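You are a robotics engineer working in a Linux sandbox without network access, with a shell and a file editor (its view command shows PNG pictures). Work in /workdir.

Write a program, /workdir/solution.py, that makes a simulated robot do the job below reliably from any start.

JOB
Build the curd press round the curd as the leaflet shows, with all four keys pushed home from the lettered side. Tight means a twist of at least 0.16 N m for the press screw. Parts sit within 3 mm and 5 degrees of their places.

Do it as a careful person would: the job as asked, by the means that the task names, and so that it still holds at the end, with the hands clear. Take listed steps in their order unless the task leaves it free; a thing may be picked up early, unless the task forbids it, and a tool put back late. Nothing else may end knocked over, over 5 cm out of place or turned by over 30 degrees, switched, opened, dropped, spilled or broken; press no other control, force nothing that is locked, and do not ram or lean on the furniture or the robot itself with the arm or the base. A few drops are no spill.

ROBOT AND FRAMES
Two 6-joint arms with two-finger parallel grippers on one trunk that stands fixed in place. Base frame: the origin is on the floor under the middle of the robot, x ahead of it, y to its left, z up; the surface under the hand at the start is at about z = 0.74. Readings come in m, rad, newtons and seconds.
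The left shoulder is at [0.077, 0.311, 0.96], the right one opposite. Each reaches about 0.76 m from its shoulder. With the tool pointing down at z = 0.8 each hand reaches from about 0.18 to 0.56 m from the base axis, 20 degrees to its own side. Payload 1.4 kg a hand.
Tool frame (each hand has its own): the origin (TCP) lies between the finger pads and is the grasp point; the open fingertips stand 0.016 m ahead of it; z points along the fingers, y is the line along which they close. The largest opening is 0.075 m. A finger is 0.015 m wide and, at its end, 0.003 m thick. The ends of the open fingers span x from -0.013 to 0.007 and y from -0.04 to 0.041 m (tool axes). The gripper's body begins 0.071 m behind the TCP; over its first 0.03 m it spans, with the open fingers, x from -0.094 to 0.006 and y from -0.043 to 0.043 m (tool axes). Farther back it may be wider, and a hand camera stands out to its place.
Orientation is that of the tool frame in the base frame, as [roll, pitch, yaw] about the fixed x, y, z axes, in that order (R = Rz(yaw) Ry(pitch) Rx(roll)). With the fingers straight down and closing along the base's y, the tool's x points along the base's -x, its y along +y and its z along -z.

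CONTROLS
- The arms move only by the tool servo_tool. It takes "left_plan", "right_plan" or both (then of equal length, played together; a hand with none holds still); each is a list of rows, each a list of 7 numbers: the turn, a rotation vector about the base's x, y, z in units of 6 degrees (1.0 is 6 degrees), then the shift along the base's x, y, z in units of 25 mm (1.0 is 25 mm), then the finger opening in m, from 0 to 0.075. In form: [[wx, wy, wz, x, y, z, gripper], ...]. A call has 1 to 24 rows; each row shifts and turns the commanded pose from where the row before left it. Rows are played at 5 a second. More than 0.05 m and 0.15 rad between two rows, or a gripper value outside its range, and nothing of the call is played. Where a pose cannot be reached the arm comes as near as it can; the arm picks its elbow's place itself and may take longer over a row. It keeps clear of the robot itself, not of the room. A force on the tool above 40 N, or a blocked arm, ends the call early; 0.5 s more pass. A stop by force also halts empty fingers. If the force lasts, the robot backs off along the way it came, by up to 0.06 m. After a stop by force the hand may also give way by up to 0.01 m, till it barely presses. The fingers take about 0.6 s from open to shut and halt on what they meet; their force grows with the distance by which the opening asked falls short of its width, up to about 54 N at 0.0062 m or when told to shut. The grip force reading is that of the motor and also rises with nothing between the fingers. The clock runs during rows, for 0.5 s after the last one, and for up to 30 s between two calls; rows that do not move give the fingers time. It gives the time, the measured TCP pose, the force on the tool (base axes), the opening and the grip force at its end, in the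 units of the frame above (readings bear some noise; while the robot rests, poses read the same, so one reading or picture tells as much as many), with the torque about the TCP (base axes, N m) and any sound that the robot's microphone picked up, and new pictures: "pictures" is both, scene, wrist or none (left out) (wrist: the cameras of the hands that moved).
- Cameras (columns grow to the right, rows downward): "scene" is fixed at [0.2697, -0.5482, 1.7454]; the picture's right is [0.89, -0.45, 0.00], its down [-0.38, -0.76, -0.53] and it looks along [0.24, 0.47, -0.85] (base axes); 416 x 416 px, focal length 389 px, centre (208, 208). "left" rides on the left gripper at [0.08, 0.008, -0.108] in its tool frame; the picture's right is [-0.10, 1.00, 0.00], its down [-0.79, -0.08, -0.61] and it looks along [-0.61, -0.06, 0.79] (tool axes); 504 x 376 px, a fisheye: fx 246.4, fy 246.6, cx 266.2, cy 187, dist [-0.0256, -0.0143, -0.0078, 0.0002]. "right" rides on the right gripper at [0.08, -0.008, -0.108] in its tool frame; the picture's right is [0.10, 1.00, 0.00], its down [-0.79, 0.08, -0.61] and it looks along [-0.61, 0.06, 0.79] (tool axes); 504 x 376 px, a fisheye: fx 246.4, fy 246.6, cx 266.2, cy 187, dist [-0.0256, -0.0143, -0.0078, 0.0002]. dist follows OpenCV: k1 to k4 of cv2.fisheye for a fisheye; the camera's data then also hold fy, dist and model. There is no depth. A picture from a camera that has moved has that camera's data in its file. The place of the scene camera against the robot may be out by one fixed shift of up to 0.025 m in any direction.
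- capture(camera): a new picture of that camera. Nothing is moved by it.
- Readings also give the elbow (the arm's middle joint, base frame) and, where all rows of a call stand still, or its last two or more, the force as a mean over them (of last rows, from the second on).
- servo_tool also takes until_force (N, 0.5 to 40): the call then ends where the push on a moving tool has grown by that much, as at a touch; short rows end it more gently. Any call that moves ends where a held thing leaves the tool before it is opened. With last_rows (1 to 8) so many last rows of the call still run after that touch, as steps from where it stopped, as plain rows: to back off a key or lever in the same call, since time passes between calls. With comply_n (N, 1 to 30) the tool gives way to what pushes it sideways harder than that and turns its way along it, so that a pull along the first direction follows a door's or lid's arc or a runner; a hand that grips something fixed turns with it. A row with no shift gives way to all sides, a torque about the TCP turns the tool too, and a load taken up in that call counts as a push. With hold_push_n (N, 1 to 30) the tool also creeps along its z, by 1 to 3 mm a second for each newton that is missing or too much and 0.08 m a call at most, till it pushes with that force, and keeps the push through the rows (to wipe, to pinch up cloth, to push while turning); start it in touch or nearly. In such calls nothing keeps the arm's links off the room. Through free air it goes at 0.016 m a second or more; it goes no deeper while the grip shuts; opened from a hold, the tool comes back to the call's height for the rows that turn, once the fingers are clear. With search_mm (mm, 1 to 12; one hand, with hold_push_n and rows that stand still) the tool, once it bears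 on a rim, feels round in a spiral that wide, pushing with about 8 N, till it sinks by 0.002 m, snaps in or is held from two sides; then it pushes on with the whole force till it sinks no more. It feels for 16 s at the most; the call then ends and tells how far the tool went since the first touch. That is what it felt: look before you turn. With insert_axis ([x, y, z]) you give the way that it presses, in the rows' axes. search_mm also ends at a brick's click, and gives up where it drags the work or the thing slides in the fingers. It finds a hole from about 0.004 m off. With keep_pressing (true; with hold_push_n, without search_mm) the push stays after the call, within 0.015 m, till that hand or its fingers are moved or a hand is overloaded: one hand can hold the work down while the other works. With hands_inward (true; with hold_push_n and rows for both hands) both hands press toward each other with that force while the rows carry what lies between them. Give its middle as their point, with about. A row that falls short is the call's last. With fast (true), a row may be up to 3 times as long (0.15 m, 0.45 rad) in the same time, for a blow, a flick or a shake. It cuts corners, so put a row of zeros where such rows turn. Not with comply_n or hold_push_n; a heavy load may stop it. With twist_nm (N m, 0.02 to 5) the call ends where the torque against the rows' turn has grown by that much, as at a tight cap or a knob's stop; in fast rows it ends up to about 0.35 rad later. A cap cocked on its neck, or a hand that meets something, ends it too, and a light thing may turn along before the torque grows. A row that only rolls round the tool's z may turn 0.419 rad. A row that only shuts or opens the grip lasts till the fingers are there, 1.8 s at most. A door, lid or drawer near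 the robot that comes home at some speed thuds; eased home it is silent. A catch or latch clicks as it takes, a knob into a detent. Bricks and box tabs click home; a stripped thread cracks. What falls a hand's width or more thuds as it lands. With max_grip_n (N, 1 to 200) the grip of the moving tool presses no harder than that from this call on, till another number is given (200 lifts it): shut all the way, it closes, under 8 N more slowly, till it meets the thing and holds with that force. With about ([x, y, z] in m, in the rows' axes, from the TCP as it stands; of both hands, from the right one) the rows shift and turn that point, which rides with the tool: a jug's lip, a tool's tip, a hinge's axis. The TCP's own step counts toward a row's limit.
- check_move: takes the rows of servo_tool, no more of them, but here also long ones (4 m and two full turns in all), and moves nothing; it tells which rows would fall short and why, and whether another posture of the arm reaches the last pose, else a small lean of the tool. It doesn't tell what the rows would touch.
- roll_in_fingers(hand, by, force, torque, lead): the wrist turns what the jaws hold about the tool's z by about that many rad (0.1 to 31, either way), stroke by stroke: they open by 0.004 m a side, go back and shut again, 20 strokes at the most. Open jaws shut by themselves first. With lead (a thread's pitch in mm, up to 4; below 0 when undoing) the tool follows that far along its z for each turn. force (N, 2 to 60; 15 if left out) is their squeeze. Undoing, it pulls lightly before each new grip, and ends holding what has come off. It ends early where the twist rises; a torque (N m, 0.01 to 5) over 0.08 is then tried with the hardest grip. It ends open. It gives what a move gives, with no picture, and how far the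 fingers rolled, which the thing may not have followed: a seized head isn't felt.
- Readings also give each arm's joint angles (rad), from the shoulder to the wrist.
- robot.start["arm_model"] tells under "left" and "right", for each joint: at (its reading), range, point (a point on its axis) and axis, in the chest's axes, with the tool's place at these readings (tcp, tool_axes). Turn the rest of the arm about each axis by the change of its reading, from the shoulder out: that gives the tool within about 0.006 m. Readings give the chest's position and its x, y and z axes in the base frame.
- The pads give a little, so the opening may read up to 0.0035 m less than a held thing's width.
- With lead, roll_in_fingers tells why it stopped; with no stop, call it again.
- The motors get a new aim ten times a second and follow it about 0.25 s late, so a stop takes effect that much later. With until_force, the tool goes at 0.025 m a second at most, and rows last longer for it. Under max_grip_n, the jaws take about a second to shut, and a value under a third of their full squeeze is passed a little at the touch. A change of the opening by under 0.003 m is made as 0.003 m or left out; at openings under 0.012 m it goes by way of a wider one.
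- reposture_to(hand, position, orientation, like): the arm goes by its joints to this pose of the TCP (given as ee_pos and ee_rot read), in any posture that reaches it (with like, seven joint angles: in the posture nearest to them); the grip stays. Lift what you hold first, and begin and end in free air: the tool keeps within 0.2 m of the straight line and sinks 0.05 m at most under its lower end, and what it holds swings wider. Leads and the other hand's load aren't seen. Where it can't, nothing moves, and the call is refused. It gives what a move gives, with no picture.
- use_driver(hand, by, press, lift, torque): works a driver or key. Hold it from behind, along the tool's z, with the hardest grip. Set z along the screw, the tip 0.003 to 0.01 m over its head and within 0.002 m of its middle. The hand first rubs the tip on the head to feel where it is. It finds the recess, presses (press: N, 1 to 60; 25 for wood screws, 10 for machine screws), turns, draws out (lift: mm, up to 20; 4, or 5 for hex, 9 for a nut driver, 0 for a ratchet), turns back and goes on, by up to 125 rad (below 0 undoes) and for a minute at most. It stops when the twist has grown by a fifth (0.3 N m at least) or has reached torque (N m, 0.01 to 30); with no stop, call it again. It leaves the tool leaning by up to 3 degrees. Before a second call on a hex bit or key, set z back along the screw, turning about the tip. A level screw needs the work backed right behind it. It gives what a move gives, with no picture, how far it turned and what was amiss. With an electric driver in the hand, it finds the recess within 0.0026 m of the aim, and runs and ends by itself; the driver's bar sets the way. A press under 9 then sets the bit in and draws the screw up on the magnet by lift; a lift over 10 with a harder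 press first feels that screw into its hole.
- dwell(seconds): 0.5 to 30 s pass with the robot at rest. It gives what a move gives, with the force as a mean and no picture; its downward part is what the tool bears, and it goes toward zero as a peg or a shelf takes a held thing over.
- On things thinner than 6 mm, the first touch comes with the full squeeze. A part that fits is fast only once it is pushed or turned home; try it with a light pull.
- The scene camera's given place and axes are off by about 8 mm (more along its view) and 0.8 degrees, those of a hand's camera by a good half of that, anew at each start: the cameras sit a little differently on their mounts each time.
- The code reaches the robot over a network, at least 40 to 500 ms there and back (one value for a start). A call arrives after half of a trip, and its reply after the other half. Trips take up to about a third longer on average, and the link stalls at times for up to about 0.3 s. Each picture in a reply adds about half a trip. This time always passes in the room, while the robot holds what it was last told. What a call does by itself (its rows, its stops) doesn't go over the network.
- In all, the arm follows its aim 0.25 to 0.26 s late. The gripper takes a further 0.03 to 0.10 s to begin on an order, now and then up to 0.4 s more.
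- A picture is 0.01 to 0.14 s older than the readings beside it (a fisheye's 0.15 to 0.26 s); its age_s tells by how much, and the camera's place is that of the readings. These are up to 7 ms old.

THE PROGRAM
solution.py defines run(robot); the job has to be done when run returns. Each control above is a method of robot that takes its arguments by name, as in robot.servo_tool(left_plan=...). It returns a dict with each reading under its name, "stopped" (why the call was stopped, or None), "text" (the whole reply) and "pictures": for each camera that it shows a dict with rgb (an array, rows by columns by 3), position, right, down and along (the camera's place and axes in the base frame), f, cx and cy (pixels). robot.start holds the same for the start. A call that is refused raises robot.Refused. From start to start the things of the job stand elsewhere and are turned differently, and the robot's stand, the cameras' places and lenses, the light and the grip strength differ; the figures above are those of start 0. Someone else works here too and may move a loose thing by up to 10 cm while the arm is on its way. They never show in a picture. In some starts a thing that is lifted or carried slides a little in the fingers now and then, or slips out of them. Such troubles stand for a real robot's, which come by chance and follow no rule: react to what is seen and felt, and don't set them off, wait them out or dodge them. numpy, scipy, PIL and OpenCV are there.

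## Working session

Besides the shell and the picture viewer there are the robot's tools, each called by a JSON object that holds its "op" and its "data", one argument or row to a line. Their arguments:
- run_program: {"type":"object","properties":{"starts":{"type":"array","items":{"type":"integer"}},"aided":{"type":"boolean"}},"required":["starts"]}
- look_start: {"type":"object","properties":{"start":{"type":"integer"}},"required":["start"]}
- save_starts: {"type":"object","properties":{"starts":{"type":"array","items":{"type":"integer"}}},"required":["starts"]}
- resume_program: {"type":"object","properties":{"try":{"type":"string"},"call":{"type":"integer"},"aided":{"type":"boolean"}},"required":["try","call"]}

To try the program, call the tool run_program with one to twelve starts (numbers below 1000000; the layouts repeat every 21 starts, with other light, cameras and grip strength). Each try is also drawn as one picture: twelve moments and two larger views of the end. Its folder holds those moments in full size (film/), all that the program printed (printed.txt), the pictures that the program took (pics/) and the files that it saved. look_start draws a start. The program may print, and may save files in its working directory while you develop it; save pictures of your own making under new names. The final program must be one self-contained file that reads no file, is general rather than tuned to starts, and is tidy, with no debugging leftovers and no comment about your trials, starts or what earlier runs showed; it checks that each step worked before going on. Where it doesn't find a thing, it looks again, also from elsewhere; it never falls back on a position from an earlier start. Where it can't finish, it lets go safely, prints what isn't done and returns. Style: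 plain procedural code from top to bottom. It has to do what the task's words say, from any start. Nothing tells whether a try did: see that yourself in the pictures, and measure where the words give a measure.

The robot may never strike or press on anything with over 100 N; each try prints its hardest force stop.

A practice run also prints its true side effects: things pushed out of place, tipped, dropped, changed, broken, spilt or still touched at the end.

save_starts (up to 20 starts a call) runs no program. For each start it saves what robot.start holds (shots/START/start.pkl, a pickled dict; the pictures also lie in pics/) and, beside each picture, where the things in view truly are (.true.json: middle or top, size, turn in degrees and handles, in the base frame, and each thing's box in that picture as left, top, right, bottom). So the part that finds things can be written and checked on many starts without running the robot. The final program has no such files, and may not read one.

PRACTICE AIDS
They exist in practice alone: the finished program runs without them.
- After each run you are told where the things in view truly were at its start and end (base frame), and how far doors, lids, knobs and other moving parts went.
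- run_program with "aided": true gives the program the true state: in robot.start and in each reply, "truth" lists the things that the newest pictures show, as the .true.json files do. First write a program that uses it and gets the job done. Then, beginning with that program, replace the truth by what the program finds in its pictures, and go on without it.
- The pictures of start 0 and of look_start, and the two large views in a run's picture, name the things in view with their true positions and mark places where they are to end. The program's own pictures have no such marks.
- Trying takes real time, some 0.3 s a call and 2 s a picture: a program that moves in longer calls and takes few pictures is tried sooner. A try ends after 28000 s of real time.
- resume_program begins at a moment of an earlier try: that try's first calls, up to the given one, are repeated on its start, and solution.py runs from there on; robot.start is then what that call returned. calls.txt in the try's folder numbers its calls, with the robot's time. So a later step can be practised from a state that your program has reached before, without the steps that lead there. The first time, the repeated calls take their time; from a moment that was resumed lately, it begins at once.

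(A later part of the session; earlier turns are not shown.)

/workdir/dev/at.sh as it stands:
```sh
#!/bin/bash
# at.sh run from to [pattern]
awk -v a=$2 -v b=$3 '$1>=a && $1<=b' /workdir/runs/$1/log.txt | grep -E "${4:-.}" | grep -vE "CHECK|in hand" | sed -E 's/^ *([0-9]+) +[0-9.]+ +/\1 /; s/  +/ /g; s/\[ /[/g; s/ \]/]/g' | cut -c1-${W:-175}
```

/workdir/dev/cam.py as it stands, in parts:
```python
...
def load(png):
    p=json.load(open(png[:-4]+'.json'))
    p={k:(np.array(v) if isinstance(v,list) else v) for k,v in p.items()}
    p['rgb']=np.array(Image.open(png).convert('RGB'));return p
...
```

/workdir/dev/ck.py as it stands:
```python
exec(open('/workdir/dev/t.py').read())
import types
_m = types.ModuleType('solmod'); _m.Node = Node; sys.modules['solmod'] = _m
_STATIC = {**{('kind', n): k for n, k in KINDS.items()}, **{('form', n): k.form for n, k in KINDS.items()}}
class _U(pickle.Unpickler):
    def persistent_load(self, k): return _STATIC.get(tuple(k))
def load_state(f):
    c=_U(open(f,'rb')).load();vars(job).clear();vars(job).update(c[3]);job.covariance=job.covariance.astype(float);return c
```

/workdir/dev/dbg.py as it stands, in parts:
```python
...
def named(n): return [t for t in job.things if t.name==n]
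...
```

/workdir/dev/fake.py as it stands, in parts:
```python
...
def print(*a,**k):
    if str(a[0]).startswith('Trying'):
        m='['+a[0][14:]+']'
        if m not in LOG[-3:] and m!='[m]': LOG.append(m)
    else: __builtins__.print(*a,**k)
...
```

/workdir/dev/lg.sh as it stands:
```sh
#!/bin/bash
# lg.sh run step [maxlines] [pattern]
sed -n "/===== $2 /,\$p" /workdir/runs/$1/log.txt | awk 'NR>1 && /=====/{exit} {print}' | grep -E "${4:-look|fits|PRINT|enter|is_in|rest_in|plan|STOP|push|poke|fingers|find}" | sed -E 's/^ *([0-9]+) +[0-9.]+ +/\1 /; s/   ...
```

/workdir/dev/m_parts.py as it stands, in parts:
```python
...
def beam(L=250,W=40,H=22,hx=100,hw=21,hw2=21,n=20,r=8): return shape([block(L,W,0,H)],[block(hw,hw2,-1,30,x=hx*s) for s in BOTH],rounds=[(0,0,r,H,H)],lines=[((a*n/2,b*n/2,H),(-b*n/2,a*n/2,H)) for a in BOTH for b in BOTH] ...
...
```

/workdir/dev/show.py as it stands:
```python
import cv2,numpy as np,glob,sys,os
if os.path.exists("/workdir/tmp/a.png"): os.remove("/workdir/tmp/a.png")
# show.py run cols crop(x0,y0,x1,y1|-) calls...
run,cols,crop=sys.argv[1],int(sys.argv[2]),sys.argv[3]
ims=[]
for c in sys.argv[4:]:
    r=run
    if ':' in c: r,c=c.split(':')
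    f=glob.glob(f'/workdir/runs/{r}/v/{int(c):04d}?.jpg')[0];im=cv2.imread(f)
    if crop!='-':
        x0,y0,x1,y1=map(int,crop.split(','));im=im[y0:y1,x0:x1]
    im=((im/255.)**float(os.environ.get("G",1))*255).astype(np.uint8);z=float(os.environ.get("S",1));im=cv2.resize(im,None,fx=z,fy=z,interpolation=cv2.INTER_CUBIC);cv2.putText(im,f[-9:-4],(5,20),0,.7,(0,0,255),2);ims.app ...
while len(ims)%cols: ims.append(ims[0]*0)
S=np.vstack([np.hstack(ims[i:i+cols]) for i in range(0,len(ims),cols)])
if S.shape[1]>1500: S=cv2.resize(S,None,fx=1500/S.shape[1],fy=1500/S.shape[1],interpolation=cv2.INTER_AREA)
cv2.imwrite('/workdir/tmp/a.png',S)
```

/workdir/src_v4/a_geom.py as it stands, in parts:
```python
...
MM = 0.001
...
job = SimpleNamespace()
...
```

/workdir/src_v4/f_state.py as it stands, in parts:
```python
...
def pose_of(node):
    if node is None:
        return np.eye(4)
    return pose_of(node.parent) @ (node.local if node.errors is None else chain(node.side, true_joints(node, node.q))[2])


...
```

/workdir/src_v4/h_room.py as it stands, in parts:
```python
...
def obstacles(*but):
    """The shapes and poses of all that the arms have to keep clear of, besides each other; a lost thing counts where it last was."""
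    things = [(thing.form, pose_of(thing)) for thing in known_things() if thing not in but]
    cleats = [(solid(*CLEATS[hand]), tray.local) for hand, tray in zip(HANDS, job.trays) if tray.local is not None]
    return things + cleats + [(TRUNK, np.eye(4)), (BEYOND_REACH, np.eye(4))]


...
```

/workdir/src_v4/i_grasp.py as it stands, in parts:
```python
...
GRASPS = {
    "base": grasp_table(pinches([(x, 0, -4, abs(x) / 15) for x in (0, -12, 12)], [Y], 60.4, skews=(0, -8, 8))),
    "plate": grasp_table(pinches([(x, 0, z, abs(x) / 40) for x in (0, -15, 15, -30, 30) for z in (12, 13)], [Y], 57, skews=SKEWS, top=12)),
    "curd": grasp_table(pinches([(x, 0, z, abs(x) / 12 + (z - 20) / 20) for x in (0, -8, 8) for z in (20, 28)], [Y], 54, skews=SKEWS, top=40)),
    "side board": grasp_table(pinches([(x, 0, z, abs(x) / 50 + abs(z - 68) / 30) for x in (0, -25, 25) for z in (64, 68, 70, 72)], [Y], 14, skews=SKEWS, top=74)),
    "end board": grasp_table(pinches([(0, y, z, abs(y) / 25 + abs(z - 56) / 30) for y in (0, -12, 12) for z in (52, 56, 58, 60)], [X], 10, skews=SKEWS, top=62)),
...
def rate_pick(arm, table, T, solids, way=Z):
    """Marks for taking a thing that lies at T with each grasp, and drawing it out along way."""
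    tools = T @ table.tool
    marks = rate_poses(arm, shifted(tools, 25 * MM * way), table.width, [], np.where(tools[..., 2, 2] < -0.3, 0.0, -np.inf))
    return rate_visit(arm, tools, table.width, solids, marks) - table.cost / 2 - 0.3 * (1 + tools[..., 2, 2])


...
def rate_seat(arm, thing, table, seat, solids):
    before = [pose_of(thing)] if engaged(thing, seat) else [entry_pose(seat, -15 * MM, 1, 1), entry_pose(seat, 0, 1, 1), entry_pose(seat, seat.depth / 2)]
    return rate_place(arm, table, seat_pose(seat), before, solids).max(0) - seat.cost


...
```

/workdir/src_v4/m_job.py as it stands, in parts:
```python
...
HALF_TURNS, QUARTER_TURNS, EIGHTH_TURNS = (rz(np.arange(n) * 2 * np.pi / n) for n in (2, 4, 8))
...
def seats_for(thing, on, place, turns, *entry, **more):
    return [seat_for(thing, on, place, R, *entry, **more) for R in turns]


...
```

View /workdir/tmp/a.png

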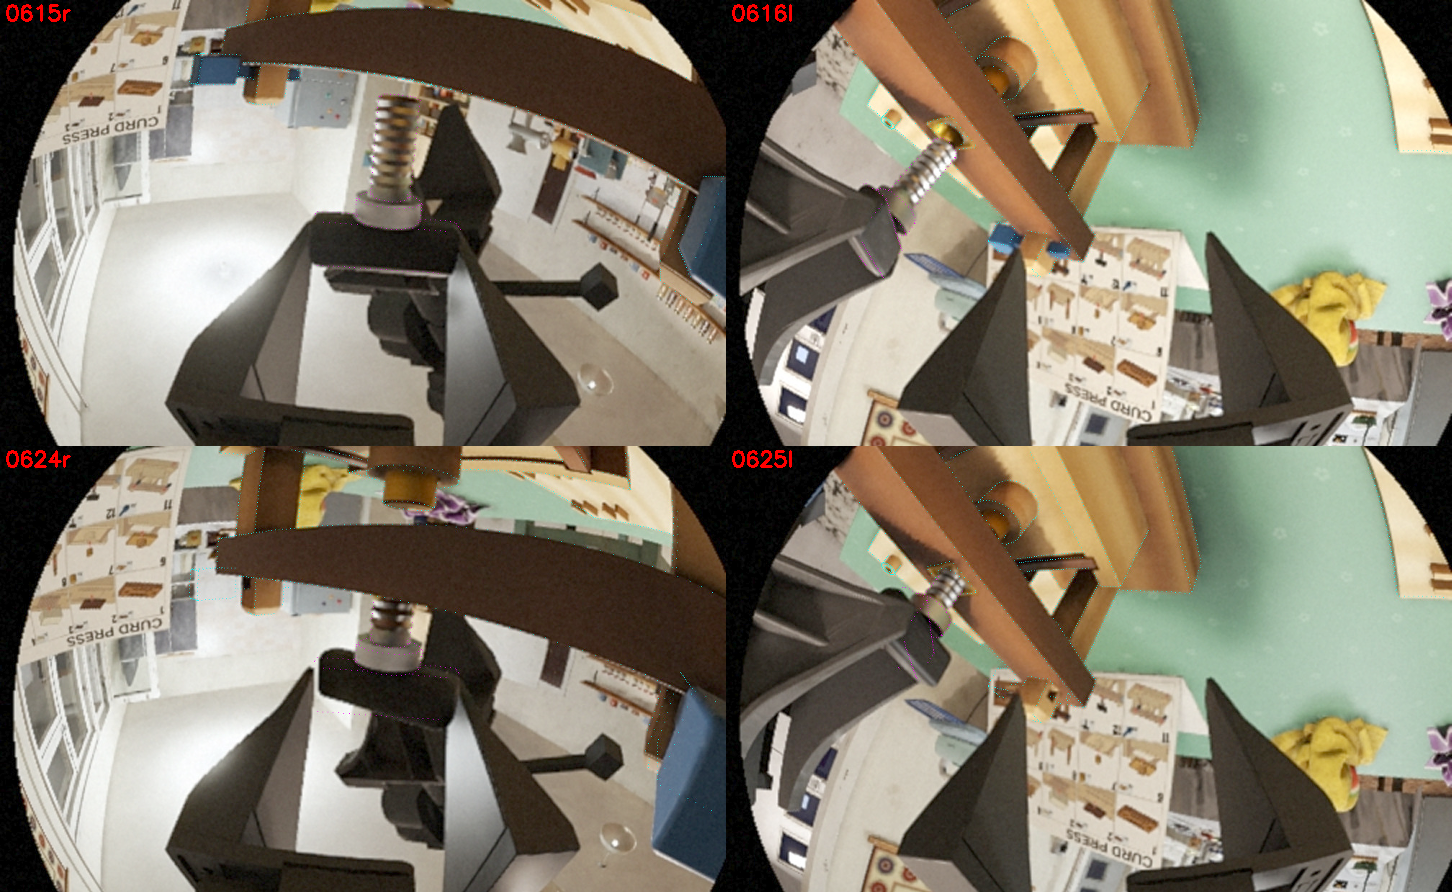

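```bash
cd /workdir; dev/at.sh 021_start14 610 630 'TEXT|STOP'; sed -n '617,626p' runs/021_start14/calls.txt | cut -c1-150; for s in 8 9 19 17 2; do echo "-- $s"; dev/lg.sh 021_start$s 17 200 'plan screw.*direct|enter|push|rest_in|look.*T \[|TEXT' | sed -E 's/look.* T \[/T [/; s/ toe.*//; s/ F \[.*//' | tail -14 | cut -c1-110; done
```

```text
620 TEXT heard: thud
617 1511.6 s servo_tool
618 1514.9 s servo_tool
619 1518.4 s servo_tool
620 1520.3 s servo_tool
621 1525.8 s servo_tool
622 1531.3 s servo_tool
623 1533.5 s servo_tool
624 1534.0 s capture
625 1536.3 s capture
626 1539.7 s servo_tool
-- 8
638 plan screw right -0.7 direct pt [0. 0. 55.] lean 20 skew 0 seat [420. -1. 888.]
646 plan screw right -0.21 direct pt [-0.31 0.37 55.24] lean 21 skew 0 seat [420. -1. 888.]
656 enter 1 foot [-1.6 0.8 15.] rot [-0. 8.1 -0.2]
657 enter 2 foot [1.8 0.7 7.2] rot [0.5 7.4 0.4]
658 enter 2 foot [0.7 1.9 0.8] rot [0.7 0.3 0.3]
659 rest_in 2 foot [0.5 1.8 0.7] rot [0.6 0.3 0.3]
-- 9
626 plan screw right -1.52 direct pt [0. 0. 55.] lean 8 skew 0 seat [420. -0. 888.]
628 T [20.3 -176.8 -31.4] est [19.8 -175.9 -33.8] tilt 80 yaw -1.0
630 T [20.3 -176.8 -31.4] est [20. -176.2 -33.8] tilt 80 yaw -1.0
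634 T [21. -175.5 -7.4] est [20.4 -176. -9.8] tilt 79 yaw -1.0
634 plan screw right -0.2 direct pt [-0.3 0.84 54.96] lean 8 skew 0 seat [420. -0. 888.]
643 enter 1 foot [-1.1 -0.9 18.2] rot [-0.1 8. 0.3]
644 enter 2 foot [3.5 -0.8 9.6] rot [0.5 7.2 0.7]
645 enter 2 foot [3.8 1.6 0.8] rot [0.9 -0.7 0.4]
646 rest_in 2 foot [2.4 0.4 0.6] rot [0.3 -0.3 0.4]
-- 19
586 plan screw right -1.46 direct pt [0. 0. 55.] lean 13 skew 0 seat [420. -1. 888.]
595 plan screw right -0.24 direct pt [0. 1.53 55.25] lean 13 skew 0 seat [420. -1. 888.]
605 enter 1 foot [-2.9 -1.4 17.5] rot [-0.1 8.1 -0.2]
606 enter 2 foot [1.1 0.2 7.3] rot [0.7 7.1 0.1]
607 enter 2 foot [-0.1 1.6 1.8] rot [1.2 0.3 0.2]
608 rest_in 2 foot [-0.6 0.8 1.7] rot [0.4 0.4 0.1]
-- 17
562 plan screw right -1.37 direct pt [0. 0. 55.] lean 51 skew 0 seat [422. -12. 888.]
594 enter 1 foot [-1.7 -0.5 -0.5] rot [0.3 0.4 0.1]
595 rest_in 2 foot [-6.1 -2.6 -6.5] rot [-0.6 1.4 -0.]
611 enter 1 foot [-0.3 -1.6 2.2] rot [-0.1 0. -0.2]
612 push 1 foot [-0.9 -0.9 1.4] rot [-0. 0.1 -0.2]
613 rest_in 2 foot [-0.4 -1. 1.3] rot [-0. -0.1 0.1]
629 enter 1 foot [-0.1 -1.4 3.3] rot [-0.2 -0.3 -0.1]
630 push 1 foot [0.1 -1.5 -0.8] rot [-0.1 0.1 -0.1]
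631 rest_in 2 foot [-4.1 -0.7 -5.3] rot [0.2 0.8 -0.3]
647 enter 1 foot [-1.2 1.4 -0.1] rot [0.1 0.2 0.]
648 rest_in 2 foot [-0.3 1.2 0.2] rot [0.1 0.1 -0.2]
-- 2
679 T [144.1 -144.3 -7.6] est [146.2 -144.5 -7.9] tilt 87 yaw 99.0
681 enter 1 foot [-2.6 -0.9 -1.2] rot [-0.1 0.6 0.1]
682 rest_in 2 foot [-1.6 -1.3 -0.5] rot [-0.3 0.2 0.1]
685 T [144.1 -144.3 -29.6] est [142.2 -144.6 -30.5] tilt 104 yaw 99.0
687 T [144.1 -144.3 -29.6] est [143.4 -144.3 -30.4] tilt 104 yaw 99.0
689 T [144.1 -144.3 -29.5] est [143.1 -144.3 -29.9] tilt 104 yaw 99.0
696 T [143.1 -144.6 -6.6] est [141.5 -144.1 -6.5] tilt 104 yaw 99.0
700 enter 1 foot [0.3 0.1 2.7] rot [0.1 0. -0.3]
701 push 1 foot [0. -0.1 2.8] rot [0. -0.1 -0.3]
702 push 7 foot [1.2 0.3 3.5] rot [-0.1 -0.5 -0.1]
703 rest_in 2 foot [-0.3 0. 2.6] rot [-0.2 0.3 -0.1]
```

```bash
cd /workdir; for s in 021_start8 021_start9 021_start19 017_start3 017_start4 017_start5 017_start6 017_start7 017_start11 017_start0 017_start1; do [ -d runs/$s ] || continue; echo "-- $s"; dev/lg.sh $s 17 300 'plan screw.*direct|enter|push|rest_in|look|TEXT|fingers|in hand' > /dev/null;  sed -n "/===== 17 /,/===== 18/p" runs/$s/log.txt | grep -E 'plan screw.*direct|enter|push|rest_in|look|TEXT|fingers' | sed -E 's/^ *([0-9]+) +[0-9.]+ +/\1 /; s/look (.).* (T[ ?])/\1 \2/; s/ toe.*//; s/ F \[.*//; s/  +/ /g; s/est \[.*\] tilt/tilt/' | tail -13 | cut -c1-60 | tr '\n' '|'; echo; done
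```

```text
-- 021_start8
651 r T?|652 l T?|654 r T?|655 l T?|656 enter 1 foot [-1.6 0.8 15. ] rot [-0. 8.1 -0.2]|657 enter 2 foot [1.8 0.7 7.2] rot [0.5 7.4 0.4]|658 enter 2 foot [0.7 1.9 0.8] rot [0.7 0.3 0.3] |659 rest_in 2 foot [0.5 1.8 0.7] rot [0.6 0.3 0.3] |660 r T?|661 l T?|662 fingers r 65.0 -> 64.8 F 0.2 moved [-0.1 -0.1 -0.5]|664 r T?|665 l T?|
-- 021_start9
638 r T?|639 l T?|641 r T?|642 l T?|643 enter 1 foot [-1.1 -0.9 18.2] rot [-0.1 8. 0.3]|644 enter 2 foot [ 3.5 -0.8 9.6] rot [0.5 7.2 0.7]|645 enter 2 foot [3.8 1.6 0.8] rot [ 0.9 -0.7 0.4] |646 rest_in 2 foot [2.4 0.4 0.6] rot [ 0.3 -0.3 0.4] |647 r T?|648 l T?|649 fingers r 65.0 -> 65.5 F 0.1 moved [-0. -0.1 -0.1]|651 r T?|652 l T?|
-- 021_start19
600 r T?|601 l T?|603 r T?|604 l T?|605 enter 1 foot [-2.9 -1.4 17.5] rot [-0.1 8.1 -0.2]|606 enter 2 foot [1.1 0.2 7.3] rot [0.7 7.1 0.1]|607 enter 2 foot [-0.1 1.6 1.8] rot [1.2 0.3 0.2] |608 rest_in 2 foot [-0.6 0.8 1.7] rot [0.4 0.4 0.1] |609 r T?|610 l T?|611 fingers r 65.0 -> 64.8 F 0.1 moved [ 0.1 -1.2 -1.6]|613 r T?|614 l T?|
-- 017_start3

-- 017_start4
544 r T [ -6.3 -1.1 176.5] tilt 6 yaw 85.0|545 l T [ -6.3 -1.1 176.5] tilt 6 yaw 85.0|547 r T [ -1.2 -0.7 159.5] tilt 5 yaw 87.0|548 l T [ -1.2 -0.7 159.5] tilt 5 yaw 87.0|549 enter 1 foot [-2.5 -0.7 16.9] rot [-0.5 7.9 -0.5]|550 enter 2 foot [2.8 0.5 8.7] rot [0.3 7.1 0.4]|551 enter 2 foot [ 3.2 2.4 -0.6] rot [ 0.6 -0.5 0.1] |552 rest_in 2 foot [ 2.6 2.4 -0.2] rot [ 0.5 -0.4 0.2] |553 r T [ 0.3 -2.3 136.5] tilt 1 yaw 94.0|554 l T [ 0.3 -2.3 136.5] tilt 1 yaw 94.0|555 fingers r 65.0 -> 65.3 F 0.0 moved [1.2 0.4 1.2]|557 r T [ 0.1 -1.3 135.5] tilt 0 yaw 94.0|558 l T [ 0.1 -1.3 135.5] tilt 0 yaw 94.0|
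-- 017_start5

-- 017_start6

-- 017_start7
652 plan screw right -0.47 direct pt [ 0. 0. 55.] lean 18 sk|654 r T?|657 r T?|
-- 017_start11

-- 017_start0

-- 017_start1
```

```bash
cd /workdir; G=.7 S=.7 python3 dev/show.py 021_start8 4 250,50,780,500 654 660 021_start9:641 021_start9:647 021_start19:603 021_start19:609 017_start4:547 017_start4:553
```

```text
(no output)
```

View /workdir/tmp/a.png

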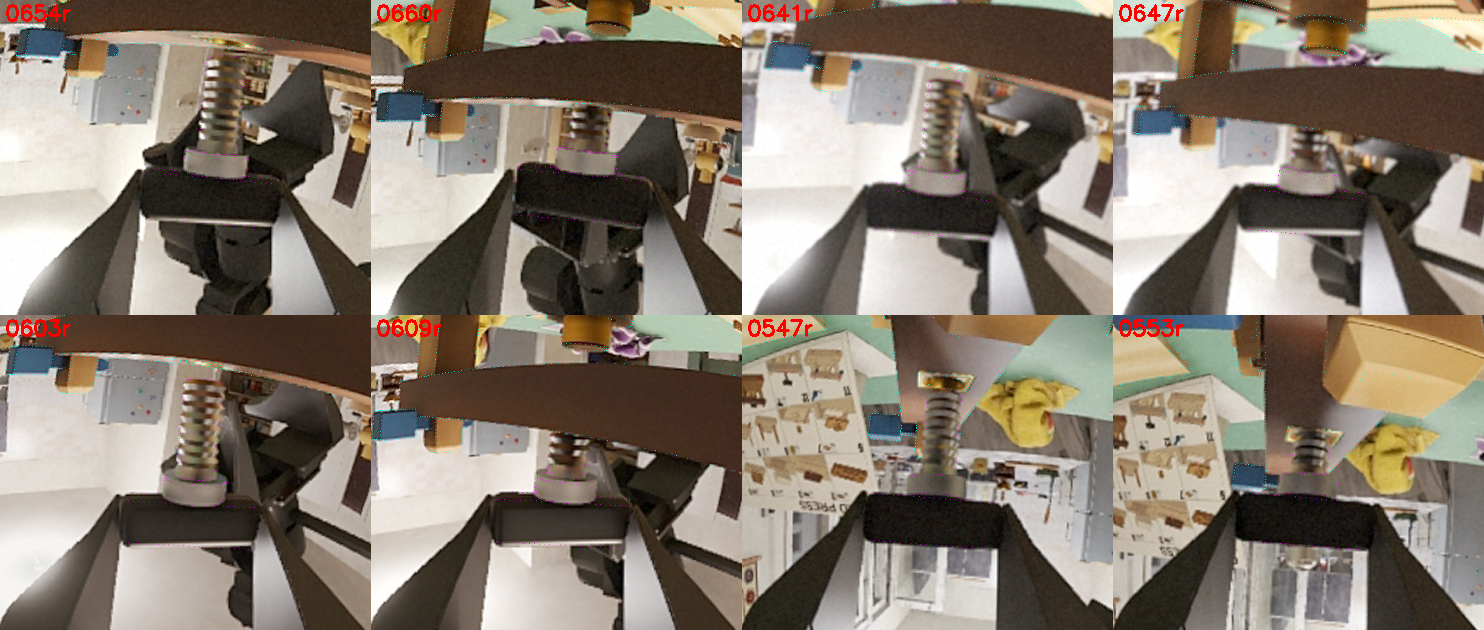

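```bash
cd /workdir; for s in 2 17; do echo "-- $s"; dev/lg.sh 021_start$s 17 300 'plan|look|PRINT|find|fingers|TEXT|STOP' | sed -E 's/ seat \[/ s[/; s/ est \[.*\] tilt/ tilt/; s/moved.*//' | cut -c1-130 | head -48; done
```

```text
-- 2
625 plan screw right -2.24 staging pt [0. 3. 18.] lean 8 skew 0 s[387. -439. 762.]
627 look r screw 0.51/230/6 d3.1,0.6 T d[-3. 8. 2.] tilt 90 yaw 62.0
629 look r screw 0.59/227/2 d0.9,0.5 T d[-3. 8. 2.] tilt 90 yaw 62.0
634 fingers r 0.0 -> 20.1 F 53.4 
635 fingers r 23.2 -> 23.2 F 0.0 
636 PRINT Trying again: the fingers missed the screw
638 look r base 0.84/146/0 d0.3,0.0 T d[-3. 8. 2.] tilt 90 yaw 62.0
638 find screw True 0.56 [514. -510. 759.]
638 plan screw right -2.43 staging pt [0. 3. 18.] lean 7 skew 0 s[456. -521. 762.]
640 look r screw 0.66/240/5 d3.2,1.8 T d[-6. 8. 2.] tilt 90 yaw 62.0
642 look r screw 0.57/217/1 d0.3,0.4 T d[-6. 8. 3.] tilt 90 yaw 62.0
645 fingers r 0.0 -> 21.4 F 52.9 
646 fingers r 23.2 -> 23.6 F 2.1 
647 PRINT Trying again: the fingers missed the screw
649 look r base 0.84/199/1 d0.6,0.0 T?
649 find screw False 0.51 False
651 look r left t 0.87/101/1 d2.1,0.2 | right 0.82/742/3 d1.7,0.2 | base 0.86/399/1 d0.3,0.1 T?
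651 find screw False 0.54 False
653 look r right 0.93/252/5 d2.8,0.3 | base 0.82/511/1 d0.3,0.1 T?
653 find screw True 0.53 [514. -507. 759.]
653 plan screw right -2.92 staging pt [0. 3. 18.] lean 6 skew 0 s[522. -468. 762.]
655 look r screw 0.46/221/6 d5.7,7.6 T d[-6. 12. 6.] tilt 90 yaw 60.0
657 look r screw 0.57/212/5 d1.6,1.9 T d[-6. 12. 7.] tilt 90 yaw 60.0
661 STOPPED stopped in row 2 (right hand): the held thing left the tool; the commanded pose is now the measured one
661 PRINT Trying again: the right arm was stopped: stopped in row 2 (right hand): the held thing left the tool; the commanded pose
661 plan screw right -8.49 staging pt [0. 3. 18.] lean 7 skew 0 s[495. -481. 762.]
663 look r screw! 0.18/200/5 d0.0,0.0 T d[-22. 22. 10.] tilt 104 yaw 70.0
664 PRINT Trying again: the screw is not where it was
666 look r base 0.88/145/1 d0.6,0.0 T d[-22. 22. 10.] tilt 104 yaw 70.0
666 find screw True 0.56 [496. -499. 763.]
666 plan screw right -2.35 staging pt [0. 3. 18.] lean 2 skew 0 s[516. -332. 762.]
668 look r screw 0.64/241/2 d2.7,0.9 T d[-3. 8. 0.] tilt 104 yaw 70.0
670 look r screw 0.64/209/3 d1.4,0.4 T d[-3. 8. -0.] tilt 104 yaw 70.0
675 fingers r 0.0 -> 14.6 F 54.1 
677 look r screw 0.58/104/0 d0.7,0.2 T d[-2. 7. -1.] tilt 104 yaw 70.0
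677 plan screw right -6.51 staging pt [-0.1 1.99 18.18] lean 1 skew 0 s[491. -191. 752.]
679 look r screw 0.61/106/1 d0.8,0.4 T [144.1 -144.3 -7.6] tilt 87 yaw 99.0
683 fingers r 23.2 -> 23.2 F 0.1 
685 look r screw 0.63/242/12 d3.4,15.4 T [144.1 -144.3 -29.6] tilt 104 yaw 99.0
685 plan screw right -2.65 staging pt [0. 3. 18.] lean 4 skew 0 s[554. -366. 762.]
687 look r screw 0.61/251/2 d1.7,0.8 T [144.1 -144.3 -29.6] tilt 104 yaw 99.0
689 look r screw 0.62/213/1 d0.9,0.4 T [144.1 -144.3 -29.5] tilt 104 yaw 99.0
694 fingers r 0.0 -> 14.3 F 53.9 
696 look r screw 0.65/108/1 d0.8,0.9 T [143.1 -144.6 -6.6] tilt 104 yaw 99.0
696 plan screw right -1.74 staging pt [-0.04 3.62 17.33] lean 4 skew 0 s[554. -366. 762.]
698 look r screw 0.67/110/1 d0.8,0.3 T d[-3. 6. -3.] tilt 88 yaw -28.0
704 fingers r 23.2 -> 23.2 F 0.2 
706 look r screw 0.62/286/25 d6.7,16.4 T d[-3. 6. -1.] tilt 104 yaw -29.0
-- 17
562 plan screw right -1.37 direct pt [0. 0. 55.] lean 51 skew 0 s[422. -12. 888.]
564 look r screw! 0.41/271/9 d0.0,0.0 T?
565 PRINT Trying again: the screw is not where it was
567 look r left t 0.77/101/7 d5.1,0.7 | right 0.88/744/8 d3.2,0.5 | base 0.89/369/6 d2.0,0.2 T?
567 find screw True 0.58 [366. -524. 762.]
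567 plan screw right -2.02 staging pt [0. 3. 18.] lean 4 skew 0 s[517. -399. 762.]
569 look r screw 0.71/343/11 d4.3,6.1 T?
571 look r screw 0.69/406/4 d1.0,1.7 T?
573 fingers r 0.0 -> 14.6 F 55.2 
575 look r screw 0.60/403/4 d1.7,2.2 T?
575 plan screw right -1.03 staging pt [0.01 0.88 17.62] lean 11 skew 0 s[517. -399. 762.]
576 STOPPED stopped in row 4 (right hand): the held thing left the tool; the commanded pose is now the measured one
576 PRINT Trying again: the screw slipped out of the fingers
578 look r base 0.88/205/1 d0.4,0.0 T?
578 find screw False 0.0 False
580 look r left t 0.77/91/2 d2.4,0.3 | base 0.88/398/2 d0.9,0.1 T?
580 find screw False 0.54 False
582 look r left t 0.66/145/39 d5.7,1.3 | right 0.95/270/24 d6.8,0.8 | base 0.86/491/12 d1.5,0.2 T?
582 find screw True 0.54 [371. -536. 762.]
582 plan screw right -2.01 staging pt [0. 3. 18.] lean 6 skew 0 s[478. -364. 762.]
584 look r screw 0.61/378/4 d2.5,3.2 T?
586 look r screw 0.60/444/3 d1.1,2.4 T?
588 fingers r 0.0 -> 14.5 F 54.4 
590 look r screw 0.59/405/11 d3.3,4.6 T?
590 plan screw right -1.02 staging pt [1.11 4.99 19.52] lean 7 skew 0 s[478. -364. 762.]
592 look r screw 0.62/481/5 d1.1,0.7 T?
596 fingers r 23.2 -> 23.5 F 0.1 
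598 look r screw 0.65/411/24 d6.8,12.6 T?
598 plan screw right -2.0 staging pt [0. 3. 18.] lean 2 skew 0 s[527. -378. 762.]
600 look r screw 0.71/370/1 d0.2,1.2 T?
602 look r screw 0.64/425/4 d1.1,0.7 T?
605 fingers r 0.0 -> 14.5 F 54.6 
607 look r screw 0.60/402/1 d1.4,0.8 T?
607 plan screw right -1.0 staging pt [0.09 2.56 16.21] lean 3 skew 0 s[527. -378. 762.]
609 look r screw 0.58/403/0 d0.3,0.0 T?
614 fingers r 23.2 -> 23.5 F 0.0 
616 look r screw 0.69/447/9 d5.5,6.1 T?
616 plan screw right -2.03 staging pt [0. 3. 18.] lean 11 skew 0 s[552. -401. 762.]
619 look r screw 0.77/252/2 d1.8,0.9 T?
621 look r screw 0.70/259/3 d1.0,0.3 T?
623 fingers r 0.0 -> 14.5 F 55.3 
625 look r screw 0.59/120/2 d2.2,0.6 T?
625 plan screw right -0.99 staging pt [-0.01 2.75 19.19] lean 11 skew 0 s[552. -401. 762.]
627 look r screw 0.50/117/1 d11.9,1.0 T?
632 fingers r 23.2 -> 23.5 F 0.1 
634 look r screw 0.62/238/11 d3.0,15.5 T?
634 plan screw right -1.98 staging pt [0. 3. 18.] lean 13 skew 0 s[569. -385. 762.]
636 look r screw 0.56/264/7 d3.1,1.2 T?
```

```bash
cd /workdir; cat dev/dbg.py; G=.7 S=.8 python3 dev/show.py 021_start2 4 250,50,780,500 627 629 640 642 021_start17:564 021_start17:571 021_start17:598 021_start17:616
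```

```text
exec(open('/workdir/dev/ck.py').read())
exec('def why'+open('/workdir/dev/study.py').read().split('def why')[1])
import glob,collections
def last(run): return load_state(sorted(glob.glob(f'/workdir/runs/{run}/v/*.pkl'))[-1])
def named(n): return [t for t in job.things if t.name==n]
def reasons(arm,thing,T,col='tool'):
    tb=GRASPS[thing.name];c=collections.Counter()
    for G,w in zip(getattr(tb,col),tb.width):
        if (T@G)[2,2]<-.3:
            r=why(arm,T@G,opening_for(w),[thing])
            if r.startswith('IK'): c['IK']+=1
            else:
                p=r.split(' ',2); c['ok' if float(p[1])>-1 and float(p[0][2:])>.03 else 'lw' if float(p[1])>-1 else p[2]]+=1
    return c.most_common(8)
def scene():
    for t in known_things(): print(t.name,(carry(pose_of(t),middle_of(t.form))/MM).round(),round(yaw_of(pose_of(t))/DEG),'lost'*t.lost,end='; ')
    print()
```

View /workdir/tmp/a.png

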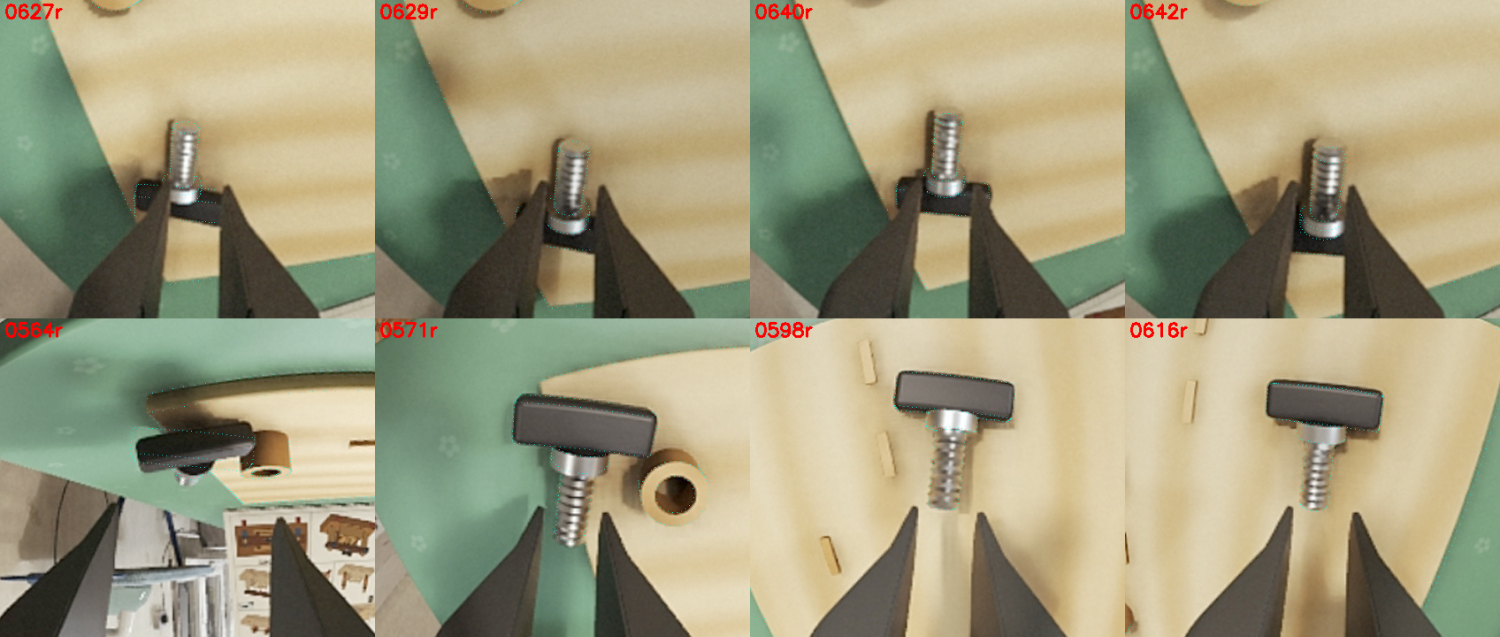

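```bash
cd /workdir; cat dev/ck.py; cat > tmp/q.py <<'EOF'
exec(open('/workdir/dev/dbg.py').read())
for c in (598,616):
    load_state(f'/workdir/runs/021_start17/v/{c+2 if c==598 else 619:04d}.pkl')
    (screw,),(beam,)=named('screw'),named('beam')
    seats=seats_for(screw, beam, (0, 0, 3), EIGHTH_TURNS, -Z, 19, (2 * np.sign(beam.local[0, 0]), 0, 0), (8, 0, 0), [(2.5, 0, 0)])
    T=pose_of(screw); print(T[:3,3].round(3),'axis',T[:3,2].round(2),'x',T[:3,0].round(2))
    solids=obstacles(screw); tb=GRASPS['screw']
    for arm in job.arms:
        pick=rate_pick(arm,tb,T,solids).max(0)
        place=np.max([rate_seat(arm,screw,tb,s,solids) for s in seats],0)
        ok=np.flatnonzero(np.isfinite(place))
        print(arm.name,[(int(i),int(tb.width[i]/MM),int(np.degrees(np.arctan2(tb.tool[i][1,2],-tb.tool[i][2,2]))),round(float(tb.tool[i][2,0]),1),round(place[i],1),round(pick[i],1)) for i in ok if tb.width[i]>.05 or np.isfinite(pick[i])][:40])
EOF
python3 tmp/q.py
```

```text
exec(open('/workdir/dev/t.py').read())
import types
_m = types.ModuleType('solmod'); _m.Node = Node; sys.modules['solmod'] = _m
_STATIC = {**{('kind', n): k for n, k in KINDS.items()}, **{('form', n): k.form for n, k in KINDS.items()}}
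class _U(pickle.Unpickler):
    def persistent_load(self, k): return _STATIC.get(tuple(k))
def load_state(f):
    c=_U(open(f,'rb')).load();vars(job).clear();vars(job).update(c[3]);job.covariance=job.covariance.astype(float);return c
[ 0.472 -0.362  0.768] axis [ 0.33  0.93 -0.19] x [-0.94  0.33 -0.01]
left [(34, 56, 78, -1.0, np.float64(-0.3), np.float64(-inf)), (35, 56, 72, -1.0, np.float64(-0.3), np.float64(-inf)), (36, 56, 66, -0.9, np.float64(-0.3), np.float64(-inf)), (37, 56, 59, -0.9, np.float64(-0.2), np.float64(-inf)), (38, 56, 54, -0.8, np.float64(-0.2), np.float64(-inf)), (39, 56, 48, -0.7, np.float64(-0.2), np.float64(-inf)), (40, 56, 42, -0.7, np.float64(-0.2), np.float64(-inf)), (41, 56, 36, -0.6, np.float64(-0.2), np.float64(-inf)), (42, 56, 29, -0.5, np.float64(-0.1), np.float64(-inf)), (43, 56, 24, -0.4, np.float64(-0.1), np.float64(-inf)), (52, 56, -29, 0.5, np.float64(-0.6), np.float64(-inf)), (53, 56, -36, 0.6, np.float64(-0.3), np.float64(-inf)), (54, 56, -42, 0.7, np.float64(-0.2), np.float64(-inf)), (55, 56, -48, 0.7, np.float64(-0.2), np.float64(-inf)), (56, 56, -54, 0.8, np.float64(-0.2), np.float64(-inf)), (57, 56, -59, 0.9, np.float64(-0.3), np.float64(-inf)), (58, 56, -66, 0.9, np.float64(-0.8), np.float64(-inf)), (61, 56, -78, -1.0, np.float64(-0.3), np.float64(-inf)), (62, 56, -72, -1.0, np.float64(-0.3), np.float64(-inf)), (63, 56, -66, -0.9, np.float64(-0.3), np.float64(-inf)), (64, 56, -59, -0.9, np.float64(-0.2), np.float64(-inf)), (65, 56, -54, -0.8, np.float64(-0.2), np.float64(-inf)), (66, 56, -48, -0.7, np.float64(-0.2), np.float64(-inf)), (67, 56, -42, -0.7, np.float64(-0.2), np.float64(-inf)), (68, 56, -36, -0.6, np.float64(-0.2), np.float64(-inf)), (69, 56, -29, -0.5, np.float64(-0.1), np.float64(-inf)), (70, 56, -24, -0.4, np.float64(-0.1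), np.float64(-inf)), (79, 56, 29, 0.5, np.float64(-0.6), np.float64(-inf)), (80, 56, 36, 0.6, np.float64(-0.3), np.float64(-inf)), (81, 56, 42, 0.7, np.float64(-0.2), np.float64(-inf)), (82, 56, 48, 0.7, np.float64(-0.2), np.float64(-inf)), (83, 56, 54, 0.8, np.float64(-0.2), np.float64(-inf)), (84, 56, 59, 0.9, np.float64(-0.3), np.float64(-inf)), (85, 56, 66, 0.9, np.float64(-0.8), np.float64(-inf))]
right [(34, 56, 78, -1.0, np.float64(-0.3), np.float64(-inf)), (35, 56, 72, -1.0, np.float64(-0.3), np.float64(-inf)), (36, 56, 66, -0.9, np.float64(-0.3), np.float64(-inf)), (37, 56, 59, -0.9, np.float64(-0.3), np.float64(-inf)), (38, 56, 54, -0.8, np.float64(-0.2), np.float64(-inf)), (39, 56, 48, -0.7, np.float64(-0.2), np.float64(-inf)), (40, 56, 42, -0.7, np.float64(-0.2), np.float64(-inf)), (41, 56, 36, -0.6, np.float64(-0.2), np.float64(-inf)), (42, 56, 29, -0.5, np.float64(-0.1), np.float64(-inf)), (43, 56, 24, -0.4, np.float64(-0.1), np.float64(-inf)), (44, 56, 18, -0.3, np.float64(-0.1), np.float64(-inf)), (45, 56, 12, -0.2, np.float64(-0.4), np.float64(-inf)), (49, 56, -12, 0.2, np.float64(-0.9), np.float64(-inf)), (50, 56, -18, 0.3, np.float64(-0.8), np.float64(-inf)), (51, 56, -24, 0.4, np.float64(-0.7), np.float64(-inf)), (52, 56, -29, 0.5, np.float64(-0.6), np.float64(-inf)), (53, 56, -36, 0.6, np.float64(-0.6), np.float64(-inf)), (54, 56, -42, 0.7, np.float64(-0.6), np.float64(-inf)), (61, 56, -78, -1.0, np.float64(-0.3), np.float64(-inf)), (62, 56, -72, -1.0, np.float64(-0.3), np.float64(-inf)), (63, 56, -66, -0.9, np.float64(-0.3), np.float64(-inf)), (64, 56, -59, -0.9, np.float64(-0.3), np.float64(-inf)), (65, 56, -54, -0.8, np.float64(-0.2), np.float64(-inf)), (66, 56, -48, -0.7, np.float64(-0.2), np.float64(-inf)), (67, 56, -42, -0.7, np.float64(-0.2),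 np.float64(-inf)), (68, 56, -36, -0.6, np.float64(-0.2), np.float64(-inf)), (69, 56, -29, -0.5, np.float64(-0.1), np.float64(-inf)), (70, 56, -24, -0.4, np.float64(-0.1), np.float64(-inf)), (71, 56, -18, -0.3, np.float64(-0.1), np.float64(-inf)), (72, 56, -12, -0.2, np.float64(-0.4), np.float64(-inf)), (76, 56, 12, 0.2, np.float64(-0.9), np.float64(-inf)), (77, 56, 18, 0.3, np.float64(-0.8), np.float64(-inf)), (78, 56, 24, 0.4, np.float64(-0.7), np.float64(-inf)), (79, 56, 29, 0.5, np.float64(-0.6), np.float64(-inf)), (80, 56, 36, 0.6, np.float64(-0.6), np.float64(-inf)), (81, 56, 42, 0.7, np.float64(-0.6), np.float64(-inf))]
[ 0.523 -0.378  0.76 ] axis [-0.04  1.    0.  ] x [-0.98 -0.04 -0.19]
left [(34, 56, 78, -1.0, np.float64(-0.3), np.float64(-inf)), (35, 56, 72, -1.0, np.float64(-0.3), np.float64(-inf)), (36, 56, 66, -0.9, np.float64(-0.3), np.float64(-inf)), (37, 56, 59, -0.9, np.float64(-0.2), np.float64(-inf)), (38, 56, 54, -0.8, np.float64(-0.2), np.float64(-inf)), (39, 56, 48, -0.7, np.float64(-0.2), np.float64(-inf)), (40, 56, 42, -0.7, np.float64(-0.2), np.float64(-inf)), (41, 56, 36, -0.6, np.float64(-0.2), np.float64(-inf)), (42, 56, 29, -0.5, np.float64(-0.1), np.float64(-inf)), (43, 56, 24, -0.4, np.float64(-0.1), np.float64(-inf)), (52, 56, -29, 0.5, np.float64(-0.6), np.float64(-inf)), (53, 56, -36, 0.6, np.float64(-0.3), np.float64(-inf)), (54, 56, -42, 0.7, np.float64(-0.2), np.float64(-inf)), (55, 56, -48, 0.7, np.float64(-0.2), np.float64(-inf)), (56, 56, -54, 0.8, np.float64(-0.2), np.float64(-inf)), (57, 56, -59, 0.9, np.float64(-0.3), np.float64(-inf)), (58, 56, -66, 0.9, np.float64(-0.8), np.float64(-inf)), (61, 56, -78, -1.0, np.float64(-0.3), np.float64(-inf)), (62, 56, -72, -1.0, np.float64(-0.3), np.float64(-inf)), (63, 56, -66, -0.9, np.float64(-0.3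), np.float64(-inf)), (64, 56, -59, -0.9, np.float64(-0.2), np.float64(-inf)), (65, 56, -54, -0.8, np.float64(-0.2), np.float64(-inf)), (66, 56, -48, -0.7, np.float64(-0.2), np.float64(-inf)), (67, 56, -42, -0.7, np.float64(-0.2), np.float64(-inf)), (68, 56, -36, -0.6, np.float64(-0.2), np.float64(-inf)), (69, 56, -29, -0.5, np.float64(-0.1), np.float64(-inf)), (70, 56, -24, -0.4, np.float64(-0.1), np.float64(-inf)), (79, 56, 29, 0.5, np.float64(-0.6), np.float64(-inf)), (80, 56, 36, 0.6, np.float64(-0.3), np.float64(-inf)), (81, 56, 42, 0.7, np.float64(-0.2), np.float64(-inf)), (82, 56, 48, 0.7, np.float64(-0.2), np.float64(-inf)), (83, 56, 54, 0.8, np.float64(-0.2), np.float64(-inf)), (84, 56, 59, 0.9, np.float64(-0.3), np.float64(-inf)), (85, 56, 66, 0.9, np.float64(-0.8), np.float64(-inf))]
right [(34, 56, 78, -1.0, np.float64(-0.3), np.float64(-inf)), (35, 56, 72, -1.0, np.float64(-0.3), np.float64(-inf)), (36, 56, 66, -0.9, np.float64(-0.3), np.float64(-inf)), (37, 56, 59, -0.9, np.float64(-0.3), np.float64(-inf)), (38, 56, 54, -0.8, np.float64(-0.2), np.float64(-inf)), (39, 56, 48, -0.7, np.float64(-0.2), np.float64(-inf)), (40, 56, 42, -0.7, np.float64(-0.2), np.float64(-inf)), (41, 56, 36, -0.6, np.float64(-0.2), np.float64(-inf)), (42, 56, 29, -0.5, np.float64(-0.1), np.float64(-inf)), (43, 56, 24, -0.4, np.float64(-0.1), np.float64(-inf)), (44, 56, 18, -0.3, np.float64(-0.1), np.float64(-inf)), (45, 56, 12, -0.2, np.float64(-0.4), np.float64(-inf)), (49, 56, -12, 0.2, np.float64(-0.9), np.float64(-inf)), (50, 56, -18, 0.3, np.float64(-0.8), np.float64(-inf)), (51, 56, -24, 0.4, np.float64(-0.7), np.float64(-inf)), (52, 56, -29, 0.5, np.float64(-0.6), np.float64(-inf)), (53, 56, -36, 0.6, np.float64(-0.6), np.float64(-inf)), (54, 56, -42, 0.7, np.float64(-0.6),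 np.float64(-inf)), (61, 56, -78, -1.0, np.float64(-0.3), np.float64(-inf)), (62, 56, -72, -1.0, np.float64(-0.3), np.float64(-inf)), (63, 56, -66, -0.9, np.float64(-0.3), np.float64(-inf)), (64, 56, -59, -0.9, np.float64(-0.3), np.float64(-inf)), (65, 56, -54, -0.8, np.float64(-0.2), np.float64(-inf)), (66, 56, -48, -0.7, np.float64(-0.2), np.float64(-inf)), (67, 56, -42, -0.7, np.float64(-0.2), np.float64(-inf)), (68, 56, -36, -0.6, np.float64(-0.2), np.float64(-inf)), (69, 56, -29, -0.5, np.float64(-0.1), np.float64(-inf)), (70, 56, -24, -0.4, np.float64(-0.1), np.float64(-inf)), (71, 56, -18, -0.3, np.float64(-0.1), np.float64(-inf)), (72, 56, -12, -0.2, np.float64(-0.4), np.float64(-inf)), (76, 56, 12, 0.2, np.float64(-0.9), np.float64(-inf)), (77, 56, 18, 0.3, np.float64(-0.8), np.float64(-inf)), (78, 56, 24, 0.4, np.float64(-0.7), np.float64(-inf)), (79, 56, 29, 0.5, np.float64(-0.6), np.float64(-inf)), (80, 56, 36, 0.6, np.float64(-0.6), np.float64(-inf)), (81, 56, 42, 0.7, np.float64(-0.6), np.float64(-inf))]
```

```bash
cd /workdir; for s in 12 10; do echo "-- $s"; grep "find follower" runs/021_start$s/log.txt | head -1; dev/lg.sh 021_start$s 8 300 'plan|look|PRINT|find|fingers|TEXT|STOP' | sed -E 's/ seat \[/ s[/; s/ est \[.*\] tilt/ tilt/; s/moved.*//; s/look (.) .*(\| base|^base)/look \1 base/' | cut -c1-130 | head -22; done; ls shots/12 shots/12/pics; python3 - <<'EOF'
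import json,glob
for s in (12,10,16):
    for f in glob.glob(f'/workdir/shots/{s}/pics/*scene*.true.json'):
        for t in json.load(open(f)):
            if 'follower' in t['name']: print(s,t)
EOF
```

```text
-- 12
  12   17.3 find follower True 0.46 [455. 224. 759.]
250 plan follower left -0.0 direct pt [0. 0. 22.] lean 6 skew 0 s[421. -2. 833.]
252 look l follow! 0.30/722/9 d0.0,0.0 T d[-145. 109. 7.] tilt 0 yaw -117.0
253 PRINT Trying again: the follower is not where it was
255 look l base 0.73/720/2 d0.7,0.1 T d[-145. 109. 6.] tilt 0 yaw -117.0
255 find follower False 0.32 False
257 look l base 0.87/282/3 d1.0,0.2 T d[-145. 109. 6.] tilt 0 yaw -117.0
257 find follower False 0.31 False
259 look l base 0.90/537/1 d0.2,0.0 T d[-145. 109. 6.] tilt 0 yaw -117.0
259 find follower False 0.31 False
261 look r base 0.78/730/1 d0.1,0.1 T d[-145. 109. 6.] tilt 0 yaw -117.0
261 find follower False 0.0 False
263 look r base 0.76/587/5 d1.0,0.1 T d[-145. 109. 6.] tilt 0 yaw -117.0
263 find follower False 0.32 False
265 look r base 0.83/297/1 d0.7,0.1 T d[-145. 109. 6.] tilt 0 yaw -117.0
265 find follower False 0.32 False
265 PRINT Trying again: the follower is nowhere to be seen
267 look l base 0.89/594/1 d0.6,0.1 T d[-145. 109. 6.] tilt 0 yaw -117.0
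267 find follower False 0.32 False
269 look l base 0.85/665/2 d0.4,0.1 T d[-145. 109. 6.] tilt 0 yaw -117.0
269 find follower False 0.33 False
271 look l base 0.81/155/1 d0.6,0.1 T d[-145. 109. 6.] tilt 0 yaw -117.0
271 find follower False 0.32 False
-- 10
  12   16.9 find follower True 0.56 [642. 152. 760.]
230 plan follower left -0.17 direct pt [0. 0. 22.] lean 39 skew 0 s[424. -1. 833.]
232 look l follow 0.48/568/6 d0.6,0.7 T d[1. -5. 1.] tilt 10 yaw 96.0
234 look l follow! 0.44/651/3 d0.0,0.0 T d[1. -5. 1.] tilt 10 yaw 96.0
235 PRINT Trying again: the follower is not where it was
237 look l base 0.80/726/2 d0.6,0.1 T d[1. -5. 1.] tilt 10 yaw 96.0
237 find follower True 0.6 [645. 151. 759.]
237 plan follower left -0.17 direct pt [0. 0. 22.] lean 40 skew 0 s[424. -1. 833.]
239 look l follow 0.46/565/6 d0.4,0.7 T d[-1. -3. 1.] tilt 10 yaw 96.0
241 look l follow! 0.45/651/6 d0.0,0.0 T d[-1. -3. 1.] tilt 10 yaw 96.0
242 PRINT Trying again: the follower is not where it was
244 look l base 0.76/652/2 d0.5,0.1 T d[-1. -3. 1.] tilt 10 yaw 96.0
244 find follower True 0.6 [643. 152. 761.]
244 plan follower left -0.17 direct pt [0. 0. 22.] lean 39 skew 0 s[424. -1. 833.]
246 look l follow! 0.41/564/1 d0.0,0.0 T d[0. -4. 1.] tilt 10 yaw 96.0
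247 PRINT Trying again: the follower is not where it was
249 look l base 0.74/729/1 d0.2,0.0 T d[0. -4. 0.] tilt 10 yaw 96.0
249 find follower True 0.56 [644. 153. 761.]
249 plan follower left -0.17 direct pt [0. 0. 22.] lean 40 skew 0 s[423. -1. 833.]
251 look l follow 0.46/571/1 d0.2,0.3 T d[-0. -4. 1.] tilt 10 yaw 96.0
253 look l follow! 0.42/650/0 d0.0,0.0 T d[-1. -4. 1.] tilt 10 yaw 96.0
254 PRINT Trying again: the follower is not where it was
256 look l base 0.82/698/3 d0.7,0.1 T d[-1. -4. 1.] tilt 10 yaw 96.0
shots/12:
pics
start.pkl

shots/12/pics:
000_left.json
000_left.png
000_left.true.json
000_right.json
000_right.png
000_right.true.json
000_scene.json
000_scene.png
000_scene.true.jsonTraceback (most recent call last):
  File "<stdin>", line 5, in <module>
TypeError: string indices must be integers, not 'str'
```

```bash
cd /workdir; G=.8 S=.72 python3 dev/show.py 021_start12 2 - 255 257 021_start10:234 021_start10:237; sed -n 1,230p src/d_vision.py | grep -n "^def \|^[A-Z_]* =" 
```

```text
5:MIX = np.array([[0.35, 0.45, 0.2], [0.9, -0.9, 0], [0.3, 0.3, -0.6]], np.float32)
8:def bulge(view, angle):
13:def pixels(view, points):
22:def rays(view, uv):
32:def sample(image, uv):
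41:def make_view(picture):
62:def is_clear(view, uv):
66:def edge_strength(view, uv, normals):
76:EDGE_FLOOR = 0.025
77:EDGE_ERROR = 0.3 * MM
80:def hidden_by(boxes, eye, points, margin):
91:def rounded(eye, points, tangents, weights, bevels):
100:def outline(view, form, T, others=(), margin=1.0 * MM):
124:def drawn(view, T, points, tangents):
133:def edge_peaks(view, uv, normals, reach):
146:def jacobian(view, T, points, normals):
155:def firmness(turns, shifts, axes=None):
161:def match(view, form, T, others=()):
172:def fit(view, form, T, known, others=(), blurs=(4, 2.5, 1.5, 1.0, 0.7), prior=None):
206:def slides(view, form, T, reach, others=(), count=3):
226:def locate(view, form, T, known, others=(), reach=12):
```

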